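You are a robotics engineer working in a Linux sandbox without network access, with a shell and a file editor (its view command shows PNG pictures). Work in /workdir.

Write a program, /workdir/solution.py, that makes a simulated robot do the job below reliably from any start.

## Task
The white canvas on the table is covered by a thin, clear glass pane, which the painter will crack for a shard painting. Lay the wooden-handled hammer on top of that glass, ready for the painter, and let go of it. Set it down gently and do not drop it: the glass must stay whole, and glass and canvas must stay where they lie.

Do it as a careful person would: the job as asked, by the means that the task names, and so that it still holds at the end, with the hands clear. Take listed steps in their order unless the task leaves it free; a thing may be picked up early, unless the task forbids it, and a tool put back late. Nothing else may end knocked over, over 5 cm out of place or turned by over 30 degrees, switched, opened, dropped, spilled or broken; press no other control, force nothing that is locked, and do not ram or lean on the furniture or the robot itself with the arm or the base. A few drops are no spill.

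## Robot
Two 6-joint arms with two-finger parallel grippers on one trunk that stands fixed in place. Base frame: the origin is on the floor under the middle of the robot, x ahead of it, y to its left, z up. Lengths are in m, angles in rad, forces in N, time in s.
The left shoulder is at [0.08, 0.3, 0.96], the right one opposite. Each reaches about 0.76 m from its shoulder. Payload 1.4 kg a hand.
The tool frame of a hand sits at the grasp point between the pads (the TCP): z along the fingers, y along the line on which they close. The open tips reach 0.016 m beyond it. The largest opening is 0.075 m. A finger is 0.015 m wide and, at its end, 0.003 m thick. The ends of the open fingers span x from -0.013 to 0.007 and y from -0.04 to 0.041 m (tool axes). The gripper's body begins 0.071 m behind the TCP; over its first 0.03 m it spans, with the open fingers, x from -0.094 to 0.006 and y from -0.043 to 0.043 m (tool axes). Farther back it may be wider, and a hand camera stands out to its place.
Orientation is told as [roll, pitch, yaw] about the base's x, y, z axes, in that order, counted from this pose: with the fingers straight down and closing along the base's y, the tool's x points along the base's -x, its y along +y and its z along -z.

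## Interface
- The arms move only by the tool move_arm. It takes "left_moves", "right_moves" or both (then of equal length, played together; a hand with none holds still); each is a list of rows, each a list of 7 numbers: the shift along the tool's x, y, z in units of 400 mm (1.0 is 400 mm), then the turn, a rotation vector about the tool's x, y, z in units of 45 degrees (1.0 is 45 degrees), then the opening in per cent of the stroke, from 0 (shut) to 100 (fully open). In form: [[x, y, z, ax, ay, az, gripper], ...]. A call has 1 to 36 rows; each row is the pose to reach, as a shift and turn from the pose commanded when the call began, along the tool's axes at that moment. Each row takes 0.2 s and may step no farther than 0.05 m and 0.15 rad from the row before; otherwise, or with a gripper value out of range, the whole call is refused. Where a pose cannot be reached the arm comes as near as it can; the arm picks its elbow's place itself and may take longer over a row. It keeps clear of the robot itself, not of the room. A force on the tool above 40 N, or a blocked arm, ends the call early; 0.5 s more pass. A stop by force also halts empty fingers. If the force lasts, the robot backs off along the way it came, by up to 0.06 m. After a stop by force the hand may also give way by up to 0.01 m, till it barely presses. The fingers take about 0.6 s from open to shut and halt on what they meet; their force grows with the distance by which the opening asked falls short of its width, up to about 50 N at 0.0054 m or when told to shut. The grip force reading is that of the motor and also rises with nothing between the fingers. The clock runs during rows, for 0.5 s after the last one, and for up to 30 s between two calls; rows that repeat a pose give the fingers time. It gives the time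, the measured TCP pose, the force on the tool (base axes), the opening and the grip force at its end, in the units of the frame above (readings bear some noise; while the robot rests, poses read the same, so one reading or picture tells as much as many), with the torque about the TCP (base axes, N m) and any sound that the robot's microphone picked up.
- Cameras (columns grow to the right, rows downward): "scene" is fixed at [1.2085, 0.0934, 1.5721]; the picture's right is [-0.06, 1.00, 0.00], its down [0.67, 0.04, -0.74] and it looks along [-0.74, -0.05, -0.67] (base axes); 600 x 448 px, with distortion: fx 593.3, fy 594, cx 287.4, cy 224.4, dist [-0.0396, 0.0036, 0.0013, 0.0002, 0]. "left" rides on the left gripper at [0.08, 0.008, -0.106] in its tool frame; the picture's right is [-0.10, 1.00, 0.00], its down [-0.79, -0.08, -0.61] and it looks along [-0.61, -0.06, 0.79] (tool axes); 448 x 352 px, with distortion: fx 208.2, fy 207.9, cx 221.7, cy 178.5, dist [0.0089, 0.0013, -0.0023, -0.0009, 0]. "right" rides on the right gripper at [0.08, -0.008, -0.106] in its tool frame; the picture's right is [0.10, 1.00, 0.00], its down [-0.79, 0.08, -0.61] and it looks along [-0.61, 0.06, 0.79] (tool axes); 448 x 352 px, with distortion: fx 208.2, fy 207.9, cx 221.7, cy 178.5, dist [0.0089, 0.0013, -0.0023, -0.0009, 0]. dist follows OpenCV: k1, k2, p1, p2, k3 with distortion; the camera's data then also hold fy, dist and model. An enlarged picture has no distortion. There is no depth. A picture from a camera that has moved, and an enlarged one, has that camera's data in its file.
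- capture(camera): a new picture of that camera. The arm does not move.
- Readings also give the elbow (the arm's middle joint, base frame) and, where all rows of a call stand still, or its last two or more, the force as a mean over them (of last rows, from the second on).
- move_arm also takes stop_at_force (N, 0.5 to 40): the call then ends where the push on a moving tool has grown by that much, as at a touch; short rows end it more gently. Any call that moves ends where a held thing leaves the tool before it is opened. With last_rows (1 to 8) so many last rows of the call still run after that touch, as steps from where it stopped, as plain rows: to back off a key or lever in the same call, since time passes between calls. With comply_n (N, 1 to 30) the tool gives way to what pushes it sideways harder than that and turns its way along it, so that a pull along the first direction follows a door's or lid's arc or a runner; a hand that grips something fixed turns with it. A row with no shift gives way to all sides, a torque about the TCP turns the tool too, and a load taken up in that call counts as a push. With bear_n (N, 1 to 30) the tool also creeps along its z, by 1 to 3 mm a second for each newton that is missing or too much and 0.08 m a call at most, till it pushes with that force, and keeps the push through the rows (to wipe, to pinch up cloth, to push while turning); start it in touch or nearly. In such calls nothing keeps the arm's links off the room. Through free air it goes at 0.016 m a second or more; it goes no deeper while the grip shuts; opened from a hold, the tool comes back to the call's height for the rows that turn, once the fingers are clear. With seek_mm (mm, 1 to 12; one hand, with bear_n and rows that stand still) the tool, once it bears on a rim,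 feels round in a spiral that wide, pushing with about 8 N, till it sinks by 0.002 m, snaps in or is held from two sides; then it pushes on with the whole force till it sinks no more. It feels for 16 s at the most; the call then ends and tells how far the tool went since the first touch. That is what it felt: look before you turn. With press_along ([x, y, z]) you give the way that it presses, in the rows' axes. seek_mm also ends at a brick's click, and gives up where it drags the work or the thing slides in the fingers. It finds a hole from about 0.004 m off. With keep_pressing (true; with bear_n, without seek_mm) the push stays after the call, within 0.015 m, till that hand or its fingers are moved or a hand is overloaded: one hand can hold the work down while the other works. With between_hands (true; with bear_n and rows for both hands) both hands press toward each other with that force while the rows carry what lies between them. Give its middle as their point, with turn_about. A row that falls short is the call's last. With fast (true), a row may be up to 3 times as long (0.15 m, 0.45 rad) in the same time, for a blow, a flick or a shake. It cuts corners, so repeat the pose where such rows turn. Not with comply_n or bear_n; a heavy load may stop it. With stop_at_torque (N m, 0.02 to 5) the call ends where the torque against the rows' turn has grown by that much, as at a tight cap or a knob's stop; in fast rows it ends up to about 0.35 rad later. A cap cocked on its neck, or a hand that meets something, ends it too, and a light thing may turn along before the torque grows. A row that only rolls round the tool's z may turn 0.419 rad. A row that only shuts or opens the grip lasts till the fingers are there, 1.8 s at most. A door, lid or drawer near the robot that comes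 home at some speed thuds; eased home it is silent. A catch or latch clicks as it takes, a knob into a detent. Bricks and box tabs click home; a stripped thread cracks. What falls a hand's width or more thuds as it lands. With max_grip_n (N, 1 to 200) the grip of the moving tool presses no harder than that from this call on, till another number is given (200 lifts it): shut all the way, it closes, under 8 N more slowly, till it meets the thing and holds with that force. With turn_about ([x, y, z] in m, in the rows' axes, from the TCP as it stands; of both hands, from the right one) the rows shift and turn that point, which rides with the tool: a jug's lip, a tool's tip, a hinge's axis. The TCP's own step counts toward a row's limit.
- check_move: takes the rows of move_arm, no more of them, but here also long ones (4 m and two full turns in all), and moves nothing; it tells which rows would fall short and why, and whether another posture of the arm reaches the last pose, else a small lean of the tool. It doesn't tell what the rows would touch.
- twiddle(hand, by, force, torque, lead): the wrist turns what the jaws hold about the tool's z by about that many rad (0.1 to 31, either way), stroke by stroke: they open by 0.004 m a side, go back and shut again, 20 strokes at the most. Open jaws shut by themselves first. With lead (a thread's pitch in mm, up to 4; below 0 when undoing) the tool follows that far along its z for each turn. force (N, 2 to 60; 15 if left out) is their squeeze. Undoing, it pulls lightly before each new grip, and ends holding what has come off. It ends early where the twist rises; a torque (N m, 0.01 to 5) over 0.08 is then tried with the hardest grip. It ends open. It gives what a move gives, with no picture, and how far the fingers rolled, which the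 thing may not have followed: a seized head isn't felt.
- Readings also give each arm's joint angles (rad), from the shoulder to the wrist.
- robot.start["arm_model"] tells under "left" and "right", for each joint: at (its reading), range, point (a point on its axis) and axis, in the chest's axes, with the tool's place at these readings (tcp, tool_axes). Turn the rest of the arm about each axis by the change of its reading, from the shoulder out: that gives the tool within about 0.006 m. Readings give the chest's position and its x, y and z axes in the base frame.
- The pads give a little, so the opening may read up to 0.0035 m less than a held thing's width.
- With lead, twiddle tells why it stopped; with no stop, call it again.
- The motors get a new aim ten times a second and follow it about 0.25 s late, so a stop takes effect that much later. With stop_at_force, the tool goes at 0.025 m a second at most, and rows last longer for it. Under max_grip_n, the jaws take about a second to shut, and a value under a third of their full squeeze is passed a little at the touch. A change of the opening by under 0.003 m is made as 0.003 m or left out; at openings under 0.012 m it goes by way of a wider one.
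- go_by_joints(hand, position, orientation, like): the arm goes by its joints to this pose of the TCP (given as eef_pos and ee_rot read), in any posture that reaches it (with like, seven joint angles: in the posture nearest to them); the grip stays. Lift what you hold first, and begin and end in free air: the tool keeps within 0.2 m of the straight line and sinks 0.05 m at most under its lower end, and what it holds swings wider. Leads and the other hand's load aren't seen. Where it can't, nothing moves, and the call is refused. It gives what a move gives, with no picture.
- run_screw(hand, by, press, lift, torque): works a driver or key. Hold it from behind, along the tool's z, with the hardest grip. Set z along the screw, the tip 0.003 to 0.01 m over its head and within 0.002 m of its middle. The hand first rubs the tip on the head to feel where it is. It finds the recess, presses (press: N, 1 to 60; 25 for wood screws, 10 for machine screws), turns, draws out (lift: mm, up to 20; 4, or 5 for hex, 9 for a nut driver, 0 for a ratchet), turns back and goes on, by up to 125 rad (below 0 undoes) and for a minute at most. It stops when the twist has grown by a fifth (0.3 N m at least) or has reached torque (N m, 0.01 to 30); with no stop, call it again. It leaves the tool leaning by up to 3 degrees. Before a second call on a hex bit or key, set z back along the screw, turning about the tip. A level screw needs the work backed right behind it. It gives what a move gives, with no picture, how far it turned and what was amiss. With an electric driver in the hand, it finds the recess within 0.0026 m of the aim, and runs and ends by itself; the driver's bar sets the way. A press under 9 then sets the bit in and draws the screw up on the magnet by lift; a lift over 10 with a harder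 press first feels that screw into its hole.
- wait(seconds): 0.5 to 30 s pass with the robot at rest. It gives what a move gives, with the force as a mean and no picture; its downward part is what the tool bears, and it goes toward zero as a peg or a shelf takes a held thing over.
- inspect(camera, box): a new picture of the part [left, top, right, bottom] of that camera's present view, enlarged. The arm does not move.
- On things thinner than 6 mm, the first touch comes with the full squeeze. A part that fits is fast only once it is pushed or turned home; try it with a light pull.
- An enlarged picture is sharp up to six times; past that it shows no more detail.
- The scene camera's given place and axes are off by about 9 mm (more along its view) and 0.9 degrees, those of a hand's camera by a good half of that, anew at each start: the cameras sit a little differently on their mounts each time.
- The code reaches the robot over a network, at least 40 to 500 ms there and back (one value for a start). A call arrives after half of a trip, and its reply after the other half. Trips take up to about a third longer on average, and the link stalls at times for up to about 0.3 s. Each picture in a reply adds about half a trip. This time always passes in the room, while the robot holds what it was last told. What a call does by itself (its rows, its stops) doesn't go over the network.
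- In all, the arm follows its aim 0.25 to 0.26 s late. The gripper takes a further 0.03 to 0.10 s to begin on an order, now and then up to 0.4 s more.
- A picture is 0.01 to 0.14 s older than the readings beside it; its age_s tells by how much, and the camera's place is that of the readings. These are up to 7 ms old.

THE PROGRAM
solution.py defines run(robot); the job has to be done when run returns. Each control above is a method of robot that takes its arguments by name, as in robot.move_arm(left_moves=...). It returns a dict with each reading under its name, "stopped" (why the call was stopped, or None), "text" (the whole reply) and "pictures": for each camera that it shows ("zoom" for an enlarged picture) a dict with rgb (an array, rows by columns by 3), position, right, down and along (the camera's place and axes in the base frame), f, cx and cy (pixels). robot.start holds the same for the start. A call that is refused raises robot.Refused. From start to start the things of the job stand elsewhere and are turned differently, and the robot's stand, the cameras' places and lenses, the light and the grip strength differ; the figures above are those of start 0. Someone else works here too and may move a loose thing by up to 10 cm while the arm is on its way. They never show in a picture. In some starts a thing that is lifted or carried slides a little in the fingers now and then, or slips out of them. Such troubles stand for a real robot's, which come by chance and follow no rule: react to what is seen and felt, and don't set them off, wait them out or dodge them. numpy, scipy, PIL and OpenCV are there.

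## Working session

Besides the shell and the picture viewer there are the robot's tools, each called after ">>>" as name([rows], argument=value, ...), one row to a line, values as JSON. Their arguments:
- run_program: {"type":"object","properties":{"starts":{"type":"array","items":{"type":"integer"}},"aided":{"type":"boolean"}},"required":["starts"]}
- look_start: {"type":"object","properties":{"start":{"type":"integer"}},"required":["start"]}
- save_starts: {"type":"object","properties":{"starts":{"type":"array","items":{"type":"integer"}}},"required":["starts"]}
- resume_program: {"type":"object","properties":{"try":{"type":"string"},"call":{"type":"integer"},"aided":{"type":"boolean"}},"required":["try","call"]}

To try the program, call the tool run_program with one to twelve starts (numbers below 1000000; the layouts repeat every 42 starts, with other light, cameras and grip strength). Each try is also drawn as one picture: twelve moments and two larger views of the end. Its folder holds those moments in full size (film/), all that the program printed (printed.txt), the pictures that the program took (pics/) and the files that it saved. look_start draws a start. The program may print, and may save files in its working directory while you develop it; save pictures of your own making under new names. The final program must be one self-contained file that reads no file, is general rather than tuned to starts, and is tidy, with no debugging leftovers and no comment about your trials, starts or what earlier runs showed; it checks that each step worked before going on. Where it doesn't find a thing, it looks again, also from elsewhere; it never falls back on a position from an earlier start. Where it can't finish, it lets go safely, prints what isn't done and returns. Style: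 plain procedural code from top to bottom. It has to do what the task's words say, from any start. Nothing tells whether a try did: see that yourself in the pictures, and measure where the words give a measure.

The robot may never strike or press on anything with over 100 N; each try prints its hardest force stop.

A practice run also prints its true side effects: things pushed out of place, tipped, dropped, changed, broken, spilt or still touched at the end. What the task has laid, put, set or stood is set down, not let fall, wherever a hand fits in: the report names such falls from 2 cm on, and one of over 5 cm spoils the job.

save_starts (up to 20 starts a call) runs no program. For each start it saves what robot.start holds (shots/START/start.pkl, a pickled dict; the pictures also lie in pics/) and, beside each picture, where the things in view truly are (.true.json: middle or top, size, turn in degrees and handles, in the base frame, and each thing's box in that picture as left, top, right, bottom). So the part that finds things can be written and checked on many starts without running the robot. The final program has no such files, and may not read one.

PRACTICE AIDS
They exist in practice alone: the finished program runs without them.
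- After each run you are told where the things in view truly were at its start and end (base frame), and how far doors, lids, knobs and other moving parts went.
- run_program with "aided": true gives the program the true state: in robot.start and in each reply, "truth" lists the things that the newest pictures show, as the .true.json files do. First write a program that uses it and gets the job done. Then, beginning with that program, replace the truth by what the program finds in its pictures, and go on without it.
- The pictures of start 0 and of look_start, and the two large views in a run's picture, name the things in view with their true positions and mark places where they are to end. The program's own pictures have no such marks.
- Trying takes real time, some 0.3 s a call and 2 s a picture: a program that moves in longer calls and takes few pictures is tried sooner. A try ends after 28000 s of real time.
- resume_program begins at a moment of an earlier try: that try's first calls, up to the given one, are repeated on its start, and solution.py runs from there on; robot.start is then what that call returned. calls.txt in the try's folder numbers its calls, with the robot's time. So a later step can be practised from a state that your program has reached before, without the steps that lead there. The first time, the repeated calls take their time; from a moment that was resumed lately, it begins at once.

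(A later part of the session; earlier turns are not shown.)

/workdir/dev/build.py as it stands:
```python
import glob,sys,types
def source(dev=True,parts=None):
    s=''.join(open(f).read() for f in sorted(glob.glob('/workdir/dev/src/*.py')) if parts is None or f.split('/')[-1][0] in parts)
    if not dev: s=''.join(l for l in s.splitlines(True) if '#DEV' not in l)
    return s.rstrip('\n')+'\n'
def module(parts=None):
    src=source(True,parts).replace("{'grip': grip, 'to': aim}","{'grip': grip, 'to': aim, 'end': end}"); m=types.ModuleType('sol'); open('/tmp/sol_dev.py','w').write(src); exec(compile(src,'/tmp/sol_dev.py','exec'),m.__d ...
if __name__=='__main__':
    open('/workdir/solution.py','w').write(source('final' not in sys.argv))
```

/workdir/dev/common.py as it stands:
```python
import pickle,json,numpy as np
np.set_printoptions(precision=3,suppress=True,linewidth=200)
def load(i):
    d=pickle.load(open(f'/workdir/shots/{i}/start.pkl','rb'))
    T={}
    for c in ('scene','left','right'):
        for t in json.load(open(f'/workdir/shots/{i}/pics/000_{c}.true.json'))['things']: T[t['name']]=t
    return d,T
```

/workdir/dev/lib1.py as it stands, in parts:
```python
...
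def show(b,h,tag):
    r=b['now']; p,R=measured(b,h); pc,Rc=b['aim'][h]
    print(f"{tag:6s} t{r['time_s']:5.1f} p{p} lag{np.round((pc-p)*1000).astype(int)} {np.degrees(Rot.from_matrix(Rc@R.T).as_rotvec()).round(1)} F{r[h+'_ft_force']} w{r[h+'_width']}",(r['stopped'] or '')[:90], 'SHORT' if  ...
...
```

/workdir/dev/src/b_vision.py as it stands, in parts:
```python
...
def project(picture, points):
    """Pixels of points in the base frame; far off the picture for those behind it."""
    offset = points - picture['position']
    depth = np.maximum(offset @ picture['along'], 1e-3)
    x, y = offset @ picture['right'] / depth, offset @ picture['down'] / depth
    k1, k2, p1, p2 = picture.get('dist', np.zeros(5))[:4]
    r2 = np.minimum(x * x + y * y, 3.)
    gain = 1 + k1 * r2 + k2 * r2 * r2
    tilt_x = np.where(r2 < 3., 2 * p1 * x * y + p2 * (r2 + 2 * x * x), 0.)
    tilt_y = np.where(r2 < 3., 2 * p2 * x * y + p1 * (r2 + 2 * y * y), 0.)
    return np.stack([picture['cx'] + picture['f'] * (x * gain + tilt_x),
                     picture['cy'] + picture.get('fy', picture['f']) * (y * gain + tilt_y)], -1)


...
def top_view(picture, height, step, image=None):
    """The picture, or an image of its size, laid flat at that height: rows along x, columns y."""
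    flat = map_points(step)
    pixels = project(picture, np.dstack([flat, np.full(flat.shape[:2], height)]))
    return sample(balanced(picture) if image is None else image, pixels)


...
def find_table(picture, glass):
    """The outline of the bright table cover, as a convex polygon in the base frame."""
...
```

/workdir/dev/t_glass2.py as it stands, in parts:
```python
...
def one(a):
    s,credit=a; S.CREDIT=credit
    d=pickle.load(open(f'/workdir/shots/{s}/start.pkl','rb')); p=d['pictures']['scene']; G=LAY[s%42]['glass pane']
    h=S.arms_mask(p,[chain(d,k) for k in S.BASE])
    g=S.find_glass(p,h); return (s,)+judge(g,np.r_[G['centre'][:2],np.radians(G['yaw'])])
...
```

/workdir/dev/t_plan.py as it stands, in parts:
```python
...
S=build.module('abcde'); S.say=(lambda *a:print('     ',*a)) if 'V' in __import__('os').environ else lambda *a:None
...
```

```bash
cd /workdir; python3 dev/sum.py 044 343 338 | sed 's/stopped in row \([0-9]*\) (right hand): the force on the tool passed its lim/STOP\1/g' | cut -c1-230
```

```text
== 338 (L2)
 35.9 r:sweep(0.150,0.063 b174 t75 sl71)->T(0.84,0.01,-155) c22.5 | tNone @(0.900,-0.065,-155) -9/12 2/0 -15/-4 3/-12 5/-1 7/2 9/3 11/4 14/1 16/0 @(0.880,-0.030,-170)
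 129.2 l:sweep(0.132,-0.053 b156 t69 sl-61)->T(0.83,-0.11,-173) c13.4 | t+12 -1/-13 -1/-17 -7/-19 9/-14 12/-15 11/-17 14/-18 15/-5 @(0.862,-0.036,-164)
 203.1 l:sweep(0.137,-0.048 b132 t69 sl-61)->T(0.79,-0.09,-164) c8.8 | tNone [hand#36 0.683] -5/7 [hand#37 0.688] -5/6 15/1 [hand#39 0.658] 15/-2 21/1 13/-10 14/-14 21/-15 24/-15 31/-18 @(0.849,-0.044,-158)
 306.0 r:hook(0.124,0.001 b170 t64 sl-28)->T(0.78,-0.07,-158) c5.9 | t-2
 358.4 r:carry(0.115,0.000 b180 t50 sl0)->G(0.52,0.29,-100) c3.7 | t+2 @(0.776,-0.032,-142) w0.022 down+5 tilt1 margins 0.025 0.025
== 343 (L7)
 29.0 r:sweep(0.136,-0.049 b138 t69 sl-61)->T(0.87,-0.27,-139) c14.1 | t+2 @(0.902,-0.153,-136) -8/0 -9/1 4/-2 -3/2 -1/2 2/1 5/1 7/0 9/-0 11/-1 13/-0 20/0 @(0.845,-0.190,-112)
 116.1 r:sweep(0.159,-0.028 b102 t62 sl-43)->T(0.83,-0.24,-113) c7.6 | t+0 -10/2 -11/2 -6/2 -4/1 -2/1 -2/0 2/-0 @(0.800,-0.227,-101)
 177.0 r:drag(0.151,-0.052 b90 t50 sl0)->T(0.76,-0.23,-102) c6.8 | t-3 @(0.798,-0.228,-101) w0.016 down-1
 234.9 r:drag(0.151,-0.042 b90 t45 sl0)->T(0.68,-0.20,-118) c4.5 | FAILED
 273.1 r:sweep(0.157,-0.041 b84 t75 sl71)->T(0.82,-0.15,-91) c18.2 | [hand#43 0.615] t-5 @(0.823,-0.260,-88) 6/16 [hand#46 0.682] -9/13 [hand#47 0.67] -21/6 [hand#48 0.42] -22/-3 [hand#49 0.426] -23/-2 [hand#50 0.409] -25/-5 [hand
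 365.6 r:sweep(0.144,-0.048 b96 t75 sl-71)->T(0.85,-0.25,-107) c23.7 | t+3 @(0.873,-0.200,-106) -4/-2 -4/-3 2/-2 3/-1 6/-1 8/-3 10/-2 @(0.836,-0.232,-97)
 431.1 r:sweep(0.155,-0.039 b84 t69 sl61)->T(0.83,-0.20,-96) c17.6 | [hand#72 0.543] tNone @(0.830,-0.239,-94) [hand#74 0.685] 12/12 [hand#75 0.558] -27/-1 [hand#76 0.667] -6/-2 [hand#77 0.463] -8/3 [hand#78 0.415] -7/1 8/-6 @(0.8
 506.4 r:sweep(0.144,-0.041 b96 t75 sl-71)->T(0.83,-0.25,-102) c25.3 | t+6 -5/-3 -3/-3 -3/-2 1/-1 5/-1 6/-2 11/-2 @(0.816,-0.234,-94)
 573.2 r:sweep(0.155,-0.039 b84 t69 sl61)->T(0.81,-0.20,-94) c16.9 | [hand#97 0.523] tNone @(0.807,-0.255,-93) [hand#99 0.669] -2/21 [hand#100 0.587] 3/11 6/-2 6/-2 15/-5 23/-0 [hand#105 0.645] 41/-3 @(0.871,-0.262,-115)
 656.3 r:sweep(0.157,-0.041 b84 t75 sl71)->T(0.89,-0.25,-112) c38.1 | [hand#110 0.615] t-5 @(0.872,-0.270,-112) -1/8 5/4 [hand#114 0.584] -1/-14 [hand#115 0.554] 3/-16 [hand#116 0.553] 10/-6 @(0.944,-0.217,-133)
 750.6 r:sweep(0.140,-0.058 b144 t75 sl-71)->T(0.95,-0.28,-134) c86.4 | t+5 -11/-3 -10/-4 -8/-2 -7/-3 -6/-3 -3/-3 -2/-4 @(0.919,-0.239,-119)
 861.7 r:sweep(0.144,-0.055 b108 t75 sl-71)->T(0.89,-0.30,-115) c55.8 | t+1 @(0.911,-0.248,-115) -3/-1 -3/-1 0/1 0/2 8/3 9/4 10/-2 @(0.900,-0.257,-111)
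 953.6 None |
 999.2 r:sweep(0.144,-0.055 b108 t75 sl-71)->T(0.90,-0.30,-111) c66.1 | !! stopped in row 16 (right hand): the force on the tool passed its li FAILED !! STOP4 !! STOP2
 1071.7 None |
 1123.8 r:sweep(0.144,-0.055 b108 t75 sl-71)->T(0.91,-0.29,-111) c75.2 | !! stopped in row 16 (right hand): the force on the tool passed its li FAILED !! STOP4
 1185.5 None |
 1232.4 None |
 1274.5 None |
 1317.7 r:sweep(0.144,-0.055 b108 t75 sl-71)->T(0.90,-0.30,-111) c62.9 | !! stopped in row 16 (right hand): the force on the tool passed its li FAILED
 1377.7 r:sweep(0.144,-0.055 b108 t75 sl-71)->T(0.90,-0.30,-111) c72.4 | !! stopped in row 16 (right hand): the force on the tool passed its li FAILED !! STOP5 !! STOP2
 1456.7 r:sweep(0.144,-0.055 b108 t75 sl-71)->T(0.90,-0.30,-111) c77.9 | !! stopped in row 16 (right hand): the force on the tool passed its li FAILED !! STOP1 !! STOP3
 1513.1 None |
 1544.3 None |
 1573.0 None |
 1603.0 None |
```

View /workdir/runs/044_start343/film.png

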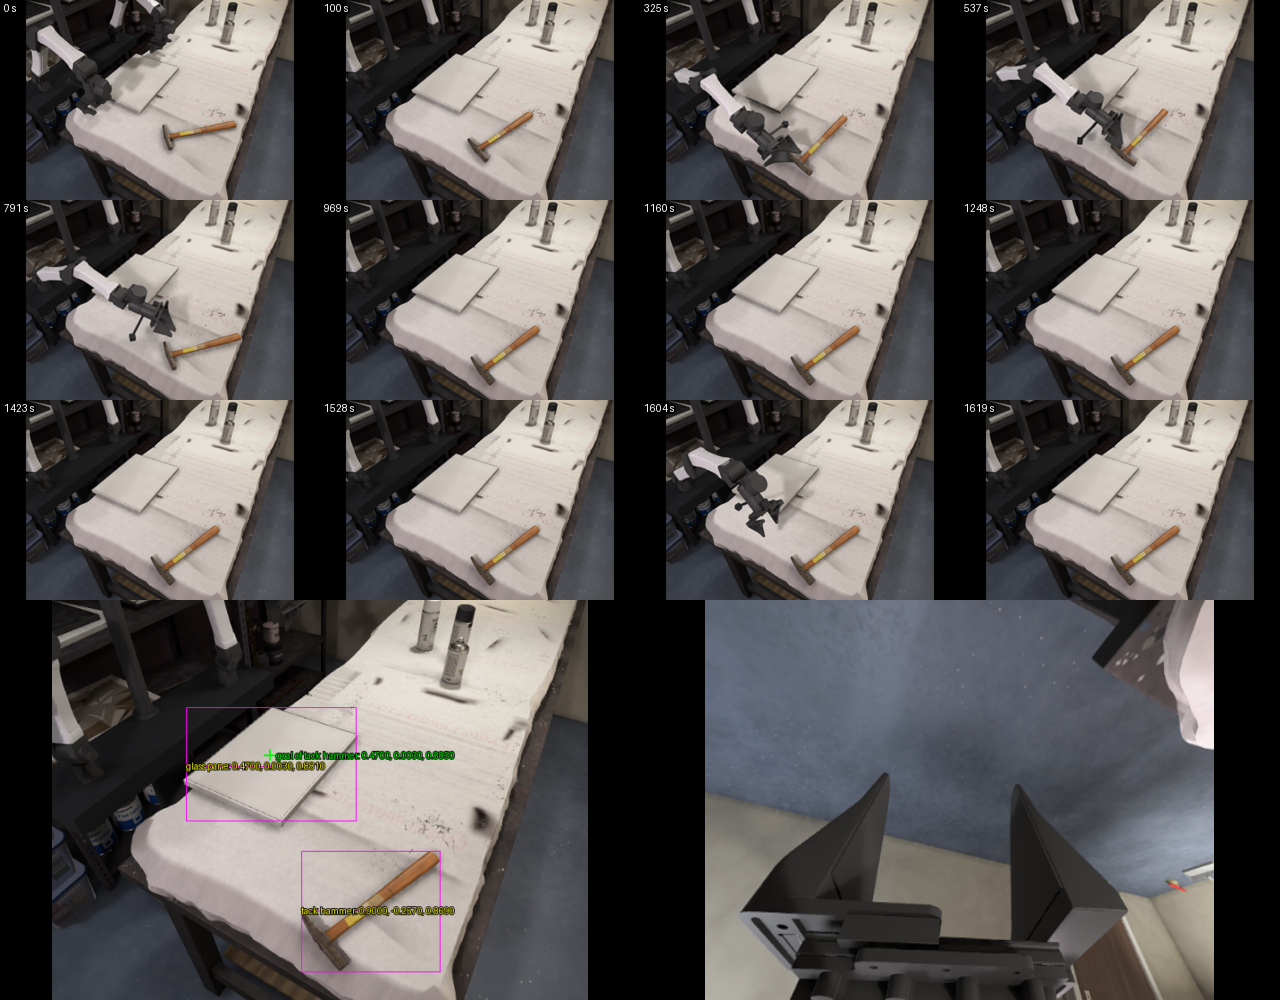

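```bash
cd /workdir; awk '$1>=573.2 && $1<720' runs/044_start343/log.txt | cut -c1-200 | sed 's/  */ /g; s/\[ /[/g' | awk 'NR>8' | cut -c1-175
```

```text
 586.2 . r [-0.15 0.553 0.972 1.201 -0.026 1.238] err [1 1 -6 -9 2 -4] lead [-3 1 -13 -17 -2 7] F [-1 1 0] 0.05
 587.1 . r [-0.151 0.554 0.964 1.19 -0.023 1.241] err [2 1 3 2 -1 -7] lead [-2 2 -10 -15 -3 1] F [-5 1 0] 0.05
 587.1 fit hand #97 0.523 [0.827 -0.274 0.883] -94 vs guess [15. 5. -10.] [1.1 -0.3 -0.2] vs truth [18. 19. 14.] [0.3 -0. -1.3] tilt 4 [0.852, 0.885]
 587.1 target [-0.27 0.579 0.906 1.209 0.085 1.19 ] reach [0.023 1.629]
 590.9 . r [-0.268 0.579 0.938 1.206 0.074 1.198] err [-2 0 3 2 11 -8] lead [-4 2 -7 -13 8 -7] F [-11 4 0] 0.05
 591.9 . r [-0.271 0.58 0.928 1.213 0.089 1.189] err [1 -1 -6 -5 -4 1] lead [-2 1 -14 -18 2 -4] F [6 -1 1] 0.05
 592.8 . r [-0.27 0.58 0.916 1.203 0.086 1.187] err [0 -1 3 6 -1 3] lead [-2 0 -10 -11 1 -1] F [5 -1 2] 0.05
 593.6 . r [-0.27 0.58 0.911 1.198 0.086 1.186] err [1 -1 4 10 -1 4] lead [-2 0 -9 -6 2 0] F [-1 0 0] 0.05
 594.4 . r [-0.271 0.58 0.909 1.205 0.086 1.188] err [1 -1 1 4 -1 2] lead [-1 0 -12 -10 1 -2] F [5 -2 1] 0.05
 595.3 . r [-0.27 0.58 0.904 1.203 0.086 1.186] err [0 -1 2 6 -1 3] lead [-2 0 -11 -8 1 0] F [7 -2 1] 0.05
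 596.1 . r [-0.27 0.579 0.9 1.203 0.086 1.186] err [0 0 2 6 -1 3] lead [-2 0 -11 -6 0 1] F [0 0 2] 0.05
 597.0 . r [-0.27 0.58 0.895 1.208 0.087 1.188] err [1 -1 3 1 -2 2] lead [-1 -1 -10 -9 -1 0] F [0 1 2] 0.05
 597.0 touch None expected 0.904
 597.0 truth touch [0.807, -0.255, 0.869] -93.0 4 [0.852, 0.885]
 597.0 fit hand #99 0.669 [0.829 -0.253 0.884] -94 vs guess [-21. 1. 4.] [-0.5 -2.3 -0.2] vs truth [-3. 20. 18.] [-0.2 -2.4 -1.5] tilt 4 [0.852, 0.885]
 597.0 sweep error [-2. 37. 21.]
 599.6 . r [-0.269 0.579 0.894 1.2 0.087 1.189] err [-1 1 11 9 -2 1] lead [-3 1 -2 -1 -1 0] F [1 0 -1] 0.05
 600.5 . r [-0.27 0.581 0.901 1.203 0.083 1.188] err [0 -1 4 6 1 2] lead [-3 0 1 3 1 2] F [2 0 -1] 0.05
 600.5 fit hand #100 0.587 [0.837 -0.258 0.885] -95 vs guess [4. 7. -1.] [1.8 1.4 -0.9] vs truth [1. 27. 17.] [1.6 -1. -2.4] tilt 4 [0.852, 0.885]
 600.5 sweep error [3. 34. 11.]
 603.1 . r [-0.24 0.579 0.899 1.192 0.056 1.202] err [7 -1 13 18 -5 1] lead [4 -1 13 20 -5 3] F [9 -3 -2] 0.05
 604.2 . r [-0.233 0.578 0.91 1.206 0.047 1.203] err [0 1 2 4 3 0] lead [3 0 14 22 -1 3] F [16 -5 -2] 0.05
 604.2 fit hand #101 0.746 [0.843 -0.266 0.888] -97 vs guess [7. 3. 0.] [3. 1.6 -2.1] vs truth [9. 30. 18.] [4.7 0.5 -4.5] tilt 4 [0.852, 0.885]
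 604.2 sweep error [6. 7. -2.]
 606.6 . r [-0.219 0.574 0.911 1.211 0.029 1.208] err [4 -1 0 -1 4 1] lead [7 -1 13 21 3 3] F [16 -4 -3] 0.05
 606.6 fit hand #102 0.78 [0.841 -0.266 0.889] -98 vs guess [11. 2. 1.] [0.7 0.2 -0.4] vs truth [10. 27. 19.] [5.4 0.7 -4.8] tilt 4 [0.852, 0.885]
 606.6 sweep error [6. -1. -2.]
 609.2 . r [-0.204 0.569 0.912 1.212 0.007 1.212] err [8 -1 -2 -2 9 4] lead [14 -2 11 19 12 8] F [9 -4 -1] 0.05
 610.0 . r [-0.201 0.568 0.912 1.216 0.001 1.213] err [5 0 -2 -6 14 3] lead [18 -1 11 13 25 10] F [10 -4 -1] 0.05
 610.0 fit hand #103 0.754 [0.844 -0.267 0.89 ] -97 vs guess [12. 8. -1.] [1.2 0.8 0.2] vs truth [14. 29. 18.] [6.6 1.7 -0.6] tilt 4 [0.853, 0.885]
 610.0 sweep error [15. -10. -5.]
 612.5 . r [-0.185 0.563 0.911 1.21 -0.022 1.22 ] err [8 0 -5 0 20 3] lead [26 -2 9 14 44 13] F [12 -5 -3] 0.05
 613.4 . r [-0.183 0.563 0.909 1.208 -0.013 1.224] err [7 0 -3 2 11 -1] lead [31 -2 11 16 53 11] F [-2 -2 -1] 0.05
 613.4 fit hand #104 0.745 [0.849 -0.271 0.893] -98 vs guess [14. 8. 1.] [-1. 0.6 -0.9] vs truth [17. 29. 20.] [5.5 2.7 3.6] tilt 6 [0.852, 0.886]
 613.4 sweep error [23. -22. -0.]
 616.1 . r [-0.161 0.558 0.914 1.227 -0.031 1.225] err [4 0 -9 -17 10 5] lead [35 -2 5 -2 62 16] F [9 -7 -1] 0.05
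 616.1 fit hand #105 0.645 [0.867 -0.27 0.896] -99 vs guess [7. 22. 1.] [0.1 -0.1 -0.8] vs truth [10. 39. 22.] [5.4 3. 10.8] tilt 10 [0.848, 0.893]
 616.1 sweep error [41. -30. -3.]
 618.8 . r [-0.154 0.554 0.915 1.235 -0.053 1.231] err [17 -1 -12 -26 13 5] lead [51 -2 2 -25 74 21] F [13 -8 -2] 0.05
 619.9 . r [-0.109 0.552 0.914 1.202 -0.015 1.25 ] err [-28 1 -11 8 -25 -13] lead [21 -1 3 -15 48 7] F [-7 -2 0] 0.05
 620.9 . r [-0.113 0.553 0.915 1.192 0.004 1.248] err [-25 1 -12 17 -43 -11] lead [-1 -1 2 2 8 -2] F [10 0 -1] 0.05
 621.9 . r [-0.126 0.553 0.914 1.2 -0.013 1.24 ] err [-11 1 -11 10 -26 -3] lead [-10 0 3 10 -14 -5] F [2 1 -1] 0.05
 622.8 . r [-0.14 0.553 0.914 1.203 -0.034 1.236] err [3 1 -11 7 -5 1] lead [-5 1 3 16 -17 -3] F [0 0 0] 0.05
 622.8 truth swept [0.871, -0.262, 0.87] -115.0 13 [0.846, 0.894]
 624.7 . r [-0.145 0.554 0.931 1.155 -0.043 1.233] err [7 -1 17 55 3 4] lead [-1 -1 31 64 -8 -1] F [-6 2 -3] 0.05
 625.7 . r [-0.143 0.554 0.948 1.202 -0.048 1.234] err [6 -1 1 8 8 2] lead [4 -1 30 67 0 1] F [6 0 0] 0.05
 627.0 . r [-0.141 0.556 1.014 1.231 -0.038 1.236] err [4 -3 -19 -21 -1 1] lead [4 -3 11 12 -1 1] F [-6 1 -3] 0.075
 628.0 . r [-0.139 0.554 0.997 1.206 -0.038 1.235] err [2 -1 -3 4 -1 1] lead [6 -3 10 18 -3 3] F [3 -1 -1] 0.075
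 632.7 . r [-1.096 0.289 1.003 0.395 -0.01 0.164] err [-154 -39 -3 -145 10 -164] lead [-7 -3 0 -5 3 -4] F [0 -1 0] 0.075
 634.3 . r [-1.237 0.25 1.01 0.274 -0.01 0.011] err [-13 0 -10 -24 10 -11] lead [-7 -3 0 -7 8 -9] F [1 -2 1] 0.075
 635.4 . r [-1.265 0.248 0.993 0.229 0.01 -0.013] err [15 2 7 21 -10 13] lead [-3 0 -2 -5 6 -4] F [0 -1 2] 0.075
 636.2 . r [-1.259 0.249 0.996 0.237 0.009 -0.009] err [9 1 4 13 -9 9] lead [5 1 2 6 -2 3] F [-1 2 -2] 0.075
 637.1 . r [-1.252 0.25 1. 0.251 0.003 -0.004] err [2 0 0 -1 -3 4] lead [6 1 1 4 -4 6] F [-1 1 0] 0.075
 637.1 glass [0.494 -0.009 1.571] 0.942
 637.1 fit scene #107 0.893 [0.887 -0.27 0.87 ] -112 vs truth [-6. 14. 2.] [-0. -0. 0.3] tilt 5 [0.851, 0.886]
 637.1 search 2 0 inf
 637.1 search 178 170 32.746
 655.4 . r [-0.103 0.526 0.982 0.812 -0.002 0.006] err [7 3 -6 -12 2 -6] lead [1 1 -6 -15 2 -6] F [-9 0 -4] 0.075
 656.3 . r [-0.096 0.529 0.977 0.806 -0. 0.005] err [0 0 -1 -6 0 -5] lead [0 0 -1 -6 0 -5] F [10 -1 3] 0.075
 656.3 fit hand #108 0.89 [0.888 -0.276 0.898] -112 vs guess [5. 3. 16.] [-2. 1.9 -0.7] vs truth [-1. 17. 26.] [-2. 1.9 -0.4] tilt 5 [0.851, 0.886]
 656.3 fit scene #109 0.881 [0.887 -0.27 0.87 ] -112 vs truth [-6. 14. 2.] [-0. -0. 0.3] tilt 5 [0.851, 0.886]
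 656.3 glass [0.494 -0.009 1.571] 0.946
 656.3 search 2 0 inf
 656.3 search 174 219 38.141
 656.3 PLAN r:sweep(0.157,-0.041 b84 t75 sl71)->T(0.89,-0.25,-112) c38.1
 675.2 . r [-0.065 0.572 1.004 1.24 -0.398 1.522] err [5 3 -3 4 -8 3] lead [5 3 -5 -1 -8 3] F [-11 0 0] 0.06
 676.5 . r [-0.061 0.576 0.98 1.255 -0.407 1.523] err [1 -1 -8 -11 1 2] lead [5 1 -12 -12 -6 4] F [0 -1 2] 0.06
 677.3 . r [-0.061 0.575 0.968 1.239 -0.408 1.524] err [1 0 5 5 1 1] lead [5 1 -7 -6 -5 5] F [-5 0 1] 0.06
 677.3 fit hand #110 0.615 [0.888 -0.275 0.892] -112 vs guess [0. 0. -6.] [-1.8 0.4 0.3] vs truth [-1. 17. 20.] [-3.8 2.3 -0. ] tilt 5 [0.851, 0.886]
 677.3 target [-0.154 0.574 0.915 1.222 -0.307 1.506] reach [0.029 1.684]
 680.8 . r [-0.144 0.574 0.956 1.232 -0.318 1.515] err [-10 0 -6 -9 11 -10] lead [-4 0 -13 -15 6 -5] F [-11 2 0] 0.06
 682.0 . r [-0.152 0.574 0.93 1.224 -0.308 1.509] err [-2 0 1 -1 1 -3] lead [-4 0 -11 -15 4 -6] F [4 0 1] 0.06
 682.9 . r [-0.153 0.574 0.926 1.222 -0.306 1.506] err [-1 0 1 1 -1 -1] lead [-5 0 -11 -14 3 -6] F [-6 1 2] 0.06
 683.7 . r [-0.153 0.574 0.924 1.22 -0.307 1.507] err [-1 0 -1 3 0 -2] lead [-5 0 -12 -12 4 -7] F [0 1 2] 0.06
 684.6 . r [-0.153 0.574 0.92 1.222 -0.307 1.507] err [-1 0 -1 1 0 -1] lead [-5 0 -12 -13 4 -7] F [1 0 2] 0.06
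 685.4 . r [-0.154 0.574 0.911 1.212 -0.306 1.506] err [0 0 4 11 -1 -1] lead [-5 0 -7 -2 3 -7] F [-3 0 2] 0.06
 686.3 . r [-0.154 0.574 0.912 1.227 -0.307 1.503] err [0 0 -1 -5 0 2] lead [-4 0 -13 -15 4 -4] F [5 0 2] 0.06
 687.1 . r [-0.154 0.574 0.908 1.227 -0.307 1.503] err [0 0 -1 -5 0 2] lead [-4 1 -13 -15 4 -4] F [1 1 2] 0.06
 688.0 . r [-0.155 0.574 0.908 1.234 -0.306 1.503] err [1 0 -5 -12 -1 3] lead [-4 0 -17 -23 2 -3] F [-4 1 3] 0.06
 688.8 . r [-0.155 0.574 0.909 1.243 -0.308 1.503] err [1 0 -10 -21 1 2] lead [-4 0 -21 -32 5 -3] F [0 -1 3] 0.06
 689.6 . r [-0.155 0.575 0.909 1.255 -0.307 1.503] err [1 -1 -14 -32 0 3] lead [-3 0 -25 -44 4 -3] F [-3 0 4] 0.06
 689.6 touch 0.909 expected 0.914
 689.6 truth touch [0.872, -0.27, 0.869] -112.0 5 [0.851, 0.886]
 689.6 fit hand #112 0.709 [0.889 -0.284 0.895] -113 vs guess [7. 3. 1.] [0.6 1.5 -0.4] vs truth [6. 20. 21.] [-3.2 3.8 -0.5] tilt 5 [0.851, 0.886]
 689.6 sweep error [-1. 9. 8.]
 692.6 . r [-0.158 0.576 0.908 1.227 -0.306 1.503] err [3 0 6 -5 0 2] lead [-2 1 -7 -16 4 -3] F [-16 3 2] 0.06
 693.4 . r [-0.156 0.576 0.908 1.219 -0.308 1.503] err [1 0 7 4 2 2] lead [-1 1 -1 -12 6 -1] F [-5 0 0] 0.06
 694.3 . r [-0.154 0.576 0.909 1.209 -0.309 1.503] err [-1 0 6 13 3 2] lead [-2 1 4 1 8 0] F [-7 2 -1] 0.06
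 695.1 . r [-0.156 0.577 0.913 1.215 -0.3 1.503] err [0 -1 1 7 -5 2] lead [-2 0 4 7 3 2] F [10 -1 -1] 0.06
 695.1 fit hand #113 0.718 [0.892 -0.287 0.897] -113 vs guess [1. 4. 1.] [-0.1 0.8 -0.3] vs truth [8. 24. 22.] [-3.3 4.5 -0.8] tilt 5 [0.851, 0.886]
 695.1 sweep error [5. 8. 4.]
 697.7 . r [-0.134 0.582 0.932 1.24 -0.34 1.515] err [13 1 -14 -21 2 3] lead [11 2 -10 -15 6 5] F [2 -1 0] 0.06
 698.6 . r [-0.124 0.583 0.93 1.217 -0.349 1.515] err [3 0 -12 2 11 2] lead [12 2 -7 -11 17 6] F [-7 0 0] 0.06
 698.6 fit hand #114 0.584 [0.891 -0.279 0.894] -113 vs guess [-7. -5. -3.] [1.3 -1.1 -0.4] vs truth [5. 17. 20.] [-2. 3.4 -0.2] tilt 6 [0.85, 0.888]
 698.6 sweep error [-1. -2. -14.]
 701.1 . r [-0.109 0.585 0.931 1.219 -0.363 1.519] err [5 -2 -15 -3 9 4] lead [17 0 -11 -14 24 10] F [7 -3 1] 0.06
 701.1 fit hand #115 0.554 [0.893 -0.275 0.893] -112 vs guess [5. 6. -0.] [0.4 0. 1.3] vs truth [9. 17. 19.] [-1.7 3.4 2.1] tilt 9 [0.848, 0.891]
 701.1 sweep error [3. -8. -16.]
 703.5 . r [-0.1 0.584 0.927 1.223 -0.39 1.535] err [13 -2 -10 -9 20 -5] lead [29 -1 -6 -22 44 5] F [2 -4 1] 0.06
 704.3 . r [-0.099 0.583 0.925 1.22 -0.388 1.531] err [12 0 -9 -5 18 -1] lead [40 -2 -4 -27 60 5] F [2 -4 0] 0.06
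 705.1 . r [-0.096 0.583 0.925 1.213 -0.39 1.531] err [9 0 -8 1 20 -1] lead [48 -2 -4 -25 78 4] F [12 -7 -1] 0.06
 706.0 . r [-0.095 0.582 0.924 1.209 -0.388 1.526] err [8 1 -8 5 18 4] lead [55 -1 -3 -20 94 7] F [14 -7 0] 0.06
 706.8 . r [-0.093 0.582 0.923 1.209 -0.391 1.525] err [6 1 -7 5 21 5] lead [60 0 -2 -16 113 12] F [-1 -7 1] 0.06
 706.8 fit hand #116 0.553 [0.892 -0.269 0.895] -110 vs guess [4. 2. 2.] [-0.6 -0.3 1.8] vs truth [4. 17. 21.] [-2.2 3.1 4.9] tilt 9 [0.848, 0.89]
 706.8 sweep error [10. -8. -6.]
 709.2 . r [-0.087 0.582 0.923 1.209 -0.407 1.526] err [17 1 -11 3 21 11] lead [71 -1 -6 -18 113 18] F [0 -7 0] 0.06
 710.0 . r [-0.044 0.582 0.924 1.213 -0.356 1.536] err [-25 1 -12 -1 -30 0] lead [35 0 -7 -19 81 17] F [-5 -2 0] 0.06
 711.2 . r [-0.028 0.584 0.925 1.206 -0.303 1.55 ] err [-42 -1 -13 6 -83 -14] lead [-4 -1 -8 -13 2 3] F [-2 1 0] 0.06
 712.7 . r [-0.053 0.583 0.921 1.207 -0.354 1.548] err [-17 -1 -8 5 -32 -12] lead [-17 -1 -4 -9 -22 -7] F [14 1 0] 0.06
 713.8 . r [-0.067 0.582 0.92 1.221 -0.382 1.54 ] err [-3 1 -7 -9 -4 -4] lead [-18 -1 -3 -18 -23 -10] F [-3 2 0] 0.06
 713.8 truth swept [0.944, -0.217, 0.87] -133.0 0 [0.858, 0.881]
 715.7 . r [-0.082 0.582 0.946 1.184 -0.394 1.538] err [12 1 12 28 8 -2] lead [-3 -1 16 19 -10 -8] F [-5 0 -2] 0.06
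 716.9 . r [-0.075 0.578 1.046 1.287 -0.392 1.537] err [5 5 -48 -75 6 0] lead [5 5 -33 -66 6 0] F [-8 1 1] 0.075
 718.4 . r [-0.071 0.587 0.964 1.144 -0.38 1.537] err [1 -4 34 68 -6 -1] lead [5 0 6 9 -1 -1] F [9 -1 1] 0.075
 719.6 . r [-0.067 0.586 0.985 1.189 -0.384 1.538] err [-2 -3 13 23 -2 -1] lead [3 -2 15 25 -2 -2] F [14 -1 0] 0.075
```

```bash
cd /workdir; python3 dev/show.py 044_start343:97,99,100,101,102,103,104,105,106,109,110,112,113,114,115,116,117,43,46,48
```

```text
(no output)
```

View /workdir/pics/show.png

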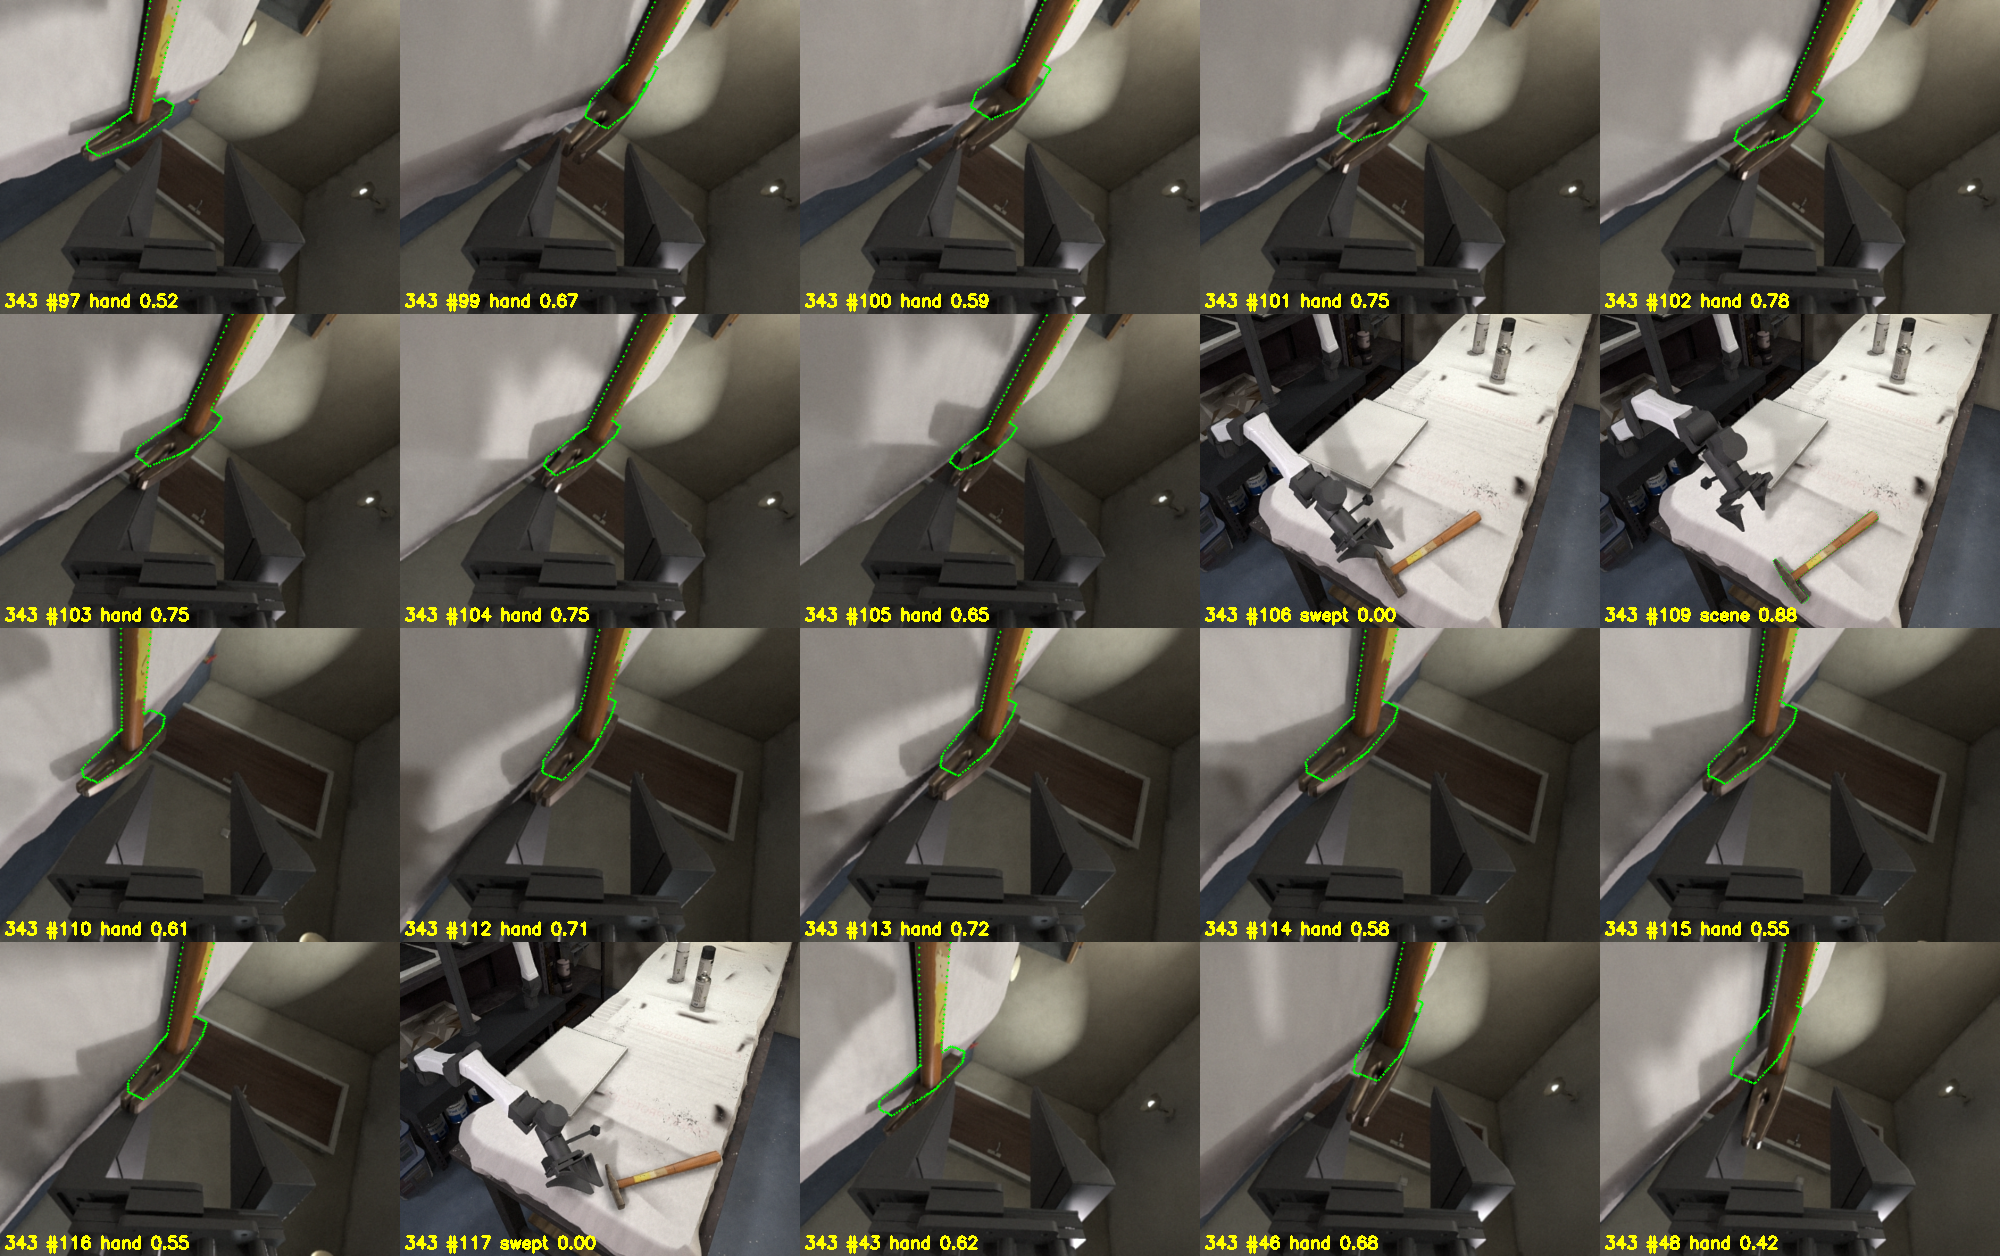

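```bash
cd /workdir; awk '$1>=195 && $1<275' runs/044_start343/log.txt | grep -v "   \. " | cut -c1-200 | sed 's/  */ /g; s/\[ /[/g'; python3 - <<'E'
import sys,pickle; sys.path.insert(0,'/workdir/dev')
from t_plan import *
F=pickle.load(open('/workdir/runs/044_start343/fits.pkl','rb'))
for i,e in enumerate(F[:44]):
    if e['kind']=='scene' or i>36: t=e['truth']['tack hammer']; print(i,e['kind'],e['t'],t['centre'],t['yaw']-90,t['tilt'])
e=F[0]; G=e['truth']['glass pane']; g=np.r_[G['centre'][:2],np.radians(G['yaw'])]
p=[e for e in F if e['kind']=='scene'][6]['picture']; tb=S.find_table(p,g); print(tb.T)
v=(np.clip(S.top_view(p,S.TABLE,.002),0,1.2)*200).astype(np.uint8).copy()
px=lambda q:((np.atleast_2d(q)-S.MAP_CORNER)/.002)[:,::-1].astype(np.int32)
cv2.polylines(v,[px(tb)],True,(255,0,0))
for y in(-.3,-.4,-.5): cv2.polylines(v,[px(np.array([[.15,y],[1.25,y]]))],False,(0,160,255))
cv2.imwrite('/workdir/pics/show.png',v[...,::-1])
E
```

```text
 196.6 touch 0.893 expected 0.896
 196.6 truth touch [0.798, -0.228, 0.87] -101.0 0 [0.858, 0.881]
 198.4 width 0.016
 210.1 set down 0.892 expected 0.893 lag [-0.002 -0.001 0.008 0.088 0.006 -0. ]
 222.0 glass [0.494 -0.009 1.571] 0.942
 222.0 fit scene #36 0.961 [0.77 -0.223 0.87 ] -100 vs truth [-4. 16. 1.] [0. -0. -0.1] tilt 0 [0.858, 0.881]
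 222.0 search 2 98 4.846
 222.0 search 0 65 6.897
 234.9 fit hand #37 0.917 [0.766 -0.225 0.891] -101 vs guess [3. -5. 13.] [1.5 -0.3 -1. ] vs truth [-2. 11. 22.] [1.5 -0.3 -1.1] tilt 0 [0.858, 0.881]
 234.9 fit scene #38 0.955 [0.77 -0.223 0.87 ] -100 vs truth [-4. 16. 0.] [0. -0. -0.1] tilt 0 [0.858, 0.881]
 234.9 glass [0.494 -0.009 1.571] 0.941
 234.9 search 2 114 4.532
 234.9 search 0 55 6.704
 234.9 PLAN r:drag(0.151,-0.042 b90 t45 sl0)->T(0.68,-0.20,-118) c4.5
 245.3 fit hand #39 0.833 [0.811 -0.248 0.9 ] -101 vs guess [14. 50. 10.] [-1.3 -1.8 0.5] vs truth [-14. -30. 34.] [-0. -2.1 -12.7] tilt 5 [0.852, 0.886]
 245.3 FAILED
 258.7 glass [0.494 -0.009 1.571] 0.94
 258.7 fit scene #40 0.855 [0.838 -0.259 0.87 ] -89 vs truth [-1. 14. 2.] [-0. -0. -0.7] tilt 5 [0.852, 0.886]
 258.7 search 2 0 inf
 258.7 search 196 160 18.55
 273.1 fit hand #41 0.851 [0.848 -0.251 0.891] -91 vs guess [-8. 7. 13.] [2.5 -0.4 -2.3] vs truth [-9. 21. 22.] [2.5 -0.4 -3. ] tilt 5 [0.852, 0.886]
 273.1 fit scene #42 0.868 [0.838 -0.259 0.871] -89 vs truth [-1. 14. 2.] [-0. -0. -0.7] tilt 5 [0.852, 0.886]
 273.1 glass [0.494 -0.006 1.571] 0.94
 273.1 search 2 0 inf
 273.1 search 198 97 18.231
 273.1 PLAN r:sweep(0.157,-0.041 b84 t75 sl71)->T(0.82,-0.15,-91) c18.2
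0 scene 12.5 [0.902, -0.153, 0.87] -136.0 0
2 scene 29.0 [0.902, -0.153, 0.87] -136.0 0
18 scene 98.8 [0.845, -0.19, 0.87] -112.0 0
20 scene 116.1 [0.845, -0.19, 0.87] -112.0 0
31 scene 162.0 [0.798, -0.228, 0.87] -101.0 0
33 scene 177.0 [0.798, -0.228, 0.87] -101.0 0
36 scene 222.0 [0.753, -0.224, 0.87] -100.0 0
37 hand 234.9 [0.753, -0.224, 0.87] -100.0 0
38 scene 234.9 [0.753, -0.224, 0.87] -100.0 0
39 hand 245.3 [0.823, -0.26, 0.869] -88.0 5
40 scene 258.7 [0.823, -0.26, 0.869] -88.0 5
41 hand 273.1 [0.823, -0.26, 0.869] -88.0 5
42 scene 273.1 [0.823, -0.26, 0.869] -88.0 5
43 hand 290.7 [0.823, -0.26, 0.869] -88.0 5
[[ 1.1   1.08  0.38  0.32  0.32  0.35  0.36  0.4   0.49  0.54  0.94  1.    1.05  1.09]
 [-0.33  0.84  0.84  0.16 -0.15 -0.36 -0.39 -0.43 -0.47 -0.47 -0.46 -0.43 -0.4  -0.36]]
```

View /workdir/pics/show.png

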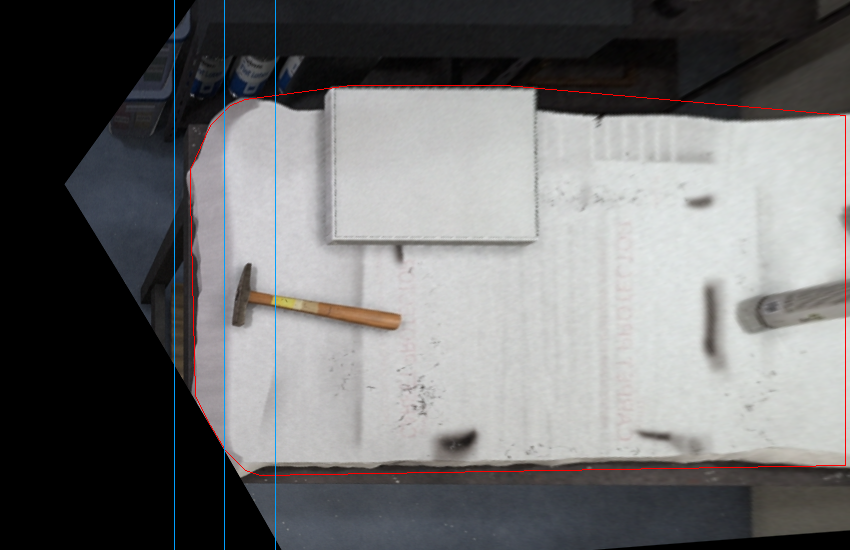

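```bash
cd /workdir; cat > dev/t_edge.py <<'E'
import sys,pickle,os; sys.path.insert(0,'/workdir/dev')
from t_plan import *
LAY={i:load(i)[1] for i in range(42)}
rows=[]
def cut(poly,x):
    ys=[]
    for a,b in zip(poly,np.roll(poly,-1,0)):
        if (a[0]-x)*(b[0]-x)<=0 and a[0]!=b[0]: ys.append(a[1]+(b[1]-a[1])*(x-a[0])/(b[0]-a[0]))
    return (min(ys),max(ys)) if ys else (np.nan,np.nan)
for s in sorted(int(x) for x in os.listdir('/workdir/shots')):
    p=pickle.load(open(f'/workdir/shots/{s}/start.pkl','rb'))['pictures']['scene']; G=LAY[s%42]['glass pane']
    g=np.r_[G['centre'][:2],np.radians(G['yaw'])]; tb=S.find_table(p,g); B=G['yaw']<0
    y=cut(tb,.78)[1 if B else 0]; q=S.project(p,np.array([.78,y+(.03 if B else -.03),.86]))
    if 0<q[0]<600 and 0<q[1]<448 and abs(y)<.82:
        sg=1 if B else -1; rows.append((s,s%42,sg*y,sg*(p['position'][1]-y)/(p['position'][2]-.86)))
R=np.array(rows); Ls=sorted(set(R[:,1])); A=np.c_[np.array([R[:,1]==l for l in Ls]).T*1.,R[:,3]]
c=np.linalg.lstsq(A,R[:,2],rcond=None)[0]; res=R[:,2]-A@c; print(len(R),'slope',c[-1],'res',res.std())
r2=R[:,2]-A[:,:-1]@c[:-1]
for lo in np.arange(-1.8,.9,.3):
    m=(R[:,3]>=lo)&(R[:,3]<lo+.3)
    if m.any(): print('%.1f'%lo,m.sum(),r2[m].mean().round(3),r2[m].std().round(3))
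print({int(l):round(float(v),2) for l,v in zip(Ls,c)})
print(R[R[:,1]==7]); print(R[R[:,1]==34])
E
python3 dev/t_edge.py; python3 - <<'E'
import glob,pickle,numpy as np
out=set()
for f in glob.glob('/workdir/runs/0[2-9]*/fits.pkl'):
    s=int(f.split('start')[1].split('/')[0])
    for e in pickle.load(open(f,'rb')):
        t=e['truth'].get('tack hammer')
        if e['kind']=='scene' and t and t['foot_top_z'][0]<.8575:
            a=np.radians(t['yaw']-90); out.add((s%42,s,round(t['centre'][0]+.151*np.cos(a),3),round(t['centre'][1]+.151*np.sin(a),3),t['yaw']-90,t['tilt'],t['foot_top_z'][0]))
for o in sorted(out): print(*o)
E
```

```text
167 slope 0.01891406649512417 res 0.016362372604968468
-1.8 3 -0.031 0.026
-1.5 19 -0.02 0.017
-1.2 42 -0.021 0.018
-0.9 26 -0.015 0.017
-0.6 27 -0.011 0.015
-0.3 20 -0.003 0.014
0.0 24 0.005 0.013
0.3 6 0.007 0.012
{0: 0.3, 1: 0.34, 2: 0.25, 3: 0.61, 4: 0.59, 5: 0.53, 6: 0.39, 7: 0.43, 8: 0.6, 9: 0.7, 10: 0.28, 11: 0.29, 12: 0.36, 13: 0.57, 14: 0.39, 15: 0.4, 16: 0.45, 18: 0.37, 19: 0.5, 20: 0.4, 21: 0.31, 22: 0.51, 23: 0.38, 24: 0.35, 25: 0.6, 26: 0.36, 27: 0.32, 28: 0.39, 29: 0.45, 30: 0.35, 31: 0.29, 32: 0.59, 33: 0.32, 34: 0.39, 35: 0.33, 36: 0.28, 37: 0.29, 38: 0.27, 39: 0.25, 40: 0.29, 41: 0.7}
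[[   7.       7.       0.43    -0.32 ]
 [  49.       7.       0.4     -0.836]
 [1015.       7.       0.44    -0.042]
 [1057.       7.       0.42    -0.505]
 [1099.       7.       0.445   -0.299]]
[[1042.      34.       0.39     0.158]
 [1084.      34.       0.384    0.431]
 [1126.      34.       0.397    0.144]]
0 1008 0.515 -0.097 -15.0 1 0.857
2 2 0.772 -0.199 -138.0 20 0.838
2 44 0.736 -0.196 -131.0 16 0.841
2 44 0.74 -0.197 -129.0 15 0.843
2 44 0.769 -0.199 -127.0 11 0.846
2 44 0.771 -0.195 -139.0 19 0.839
2 170 0.692 0.004 -223.0 0 0.857
2 212 0.44 -0.066 -233.0 1 0.855
2 212 0.57 -0.066 -234.0 1 0.855
5 341 0.45 -0.239 -250.0 1 0.857
6 48 0.567 -0.208 -226.0 1 0.856
6 342 0.506 -0.162 -230.0 1 0.857
6 342 0.544 -0.165 -227.0 1 0.857
7 49 0.804 -0.401 -98.0 4 0.852
7 49 0.815 -0.401 -107.0 5 0.851
7 343 0.799 -0.406 -93.0 4 0.852
7 343 0.815 -0.41 -112.0 5 0.851
7 343 0.828 -0.411 -88.0 5 0.852
7 343 0.846 -0.398 -111.0 10 0.848
7 343 0.847 -0.385 -115.0 1 0.857
8 50 0.744 -0.371 -189.0 1 0.857
8 344 0.744 -0.371 -189.0 1 0.857
10 10 0.592 0.059 14.0 1 0.857
10 346 0.597 0.058 14.0 1 0.857
16 58 0.479 -0.182 -261.0 1 0.857
27 27 0.476 -0.041 -263.0 1 0.857
27 321 0.453 -0.034 -263.0 1 0.857
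29 29 0.561 -0.182 -230.0 1 0.857
29 29 0.835 -0.213 -214.0 1 0.857
33 33 0.522 -0.181 -41.0 1 0.857
37 331 0.529 -0.104 -22.0 1 0.857
38 38 0.632 -0.028 -17.0 1 0.857
38 332 0.645 -0.041 -13.0 1 0.857
40 40 0.592 0.02 70.0 0 0.857
40 82 0.743 -0.005 -264.0 1 0.857
```

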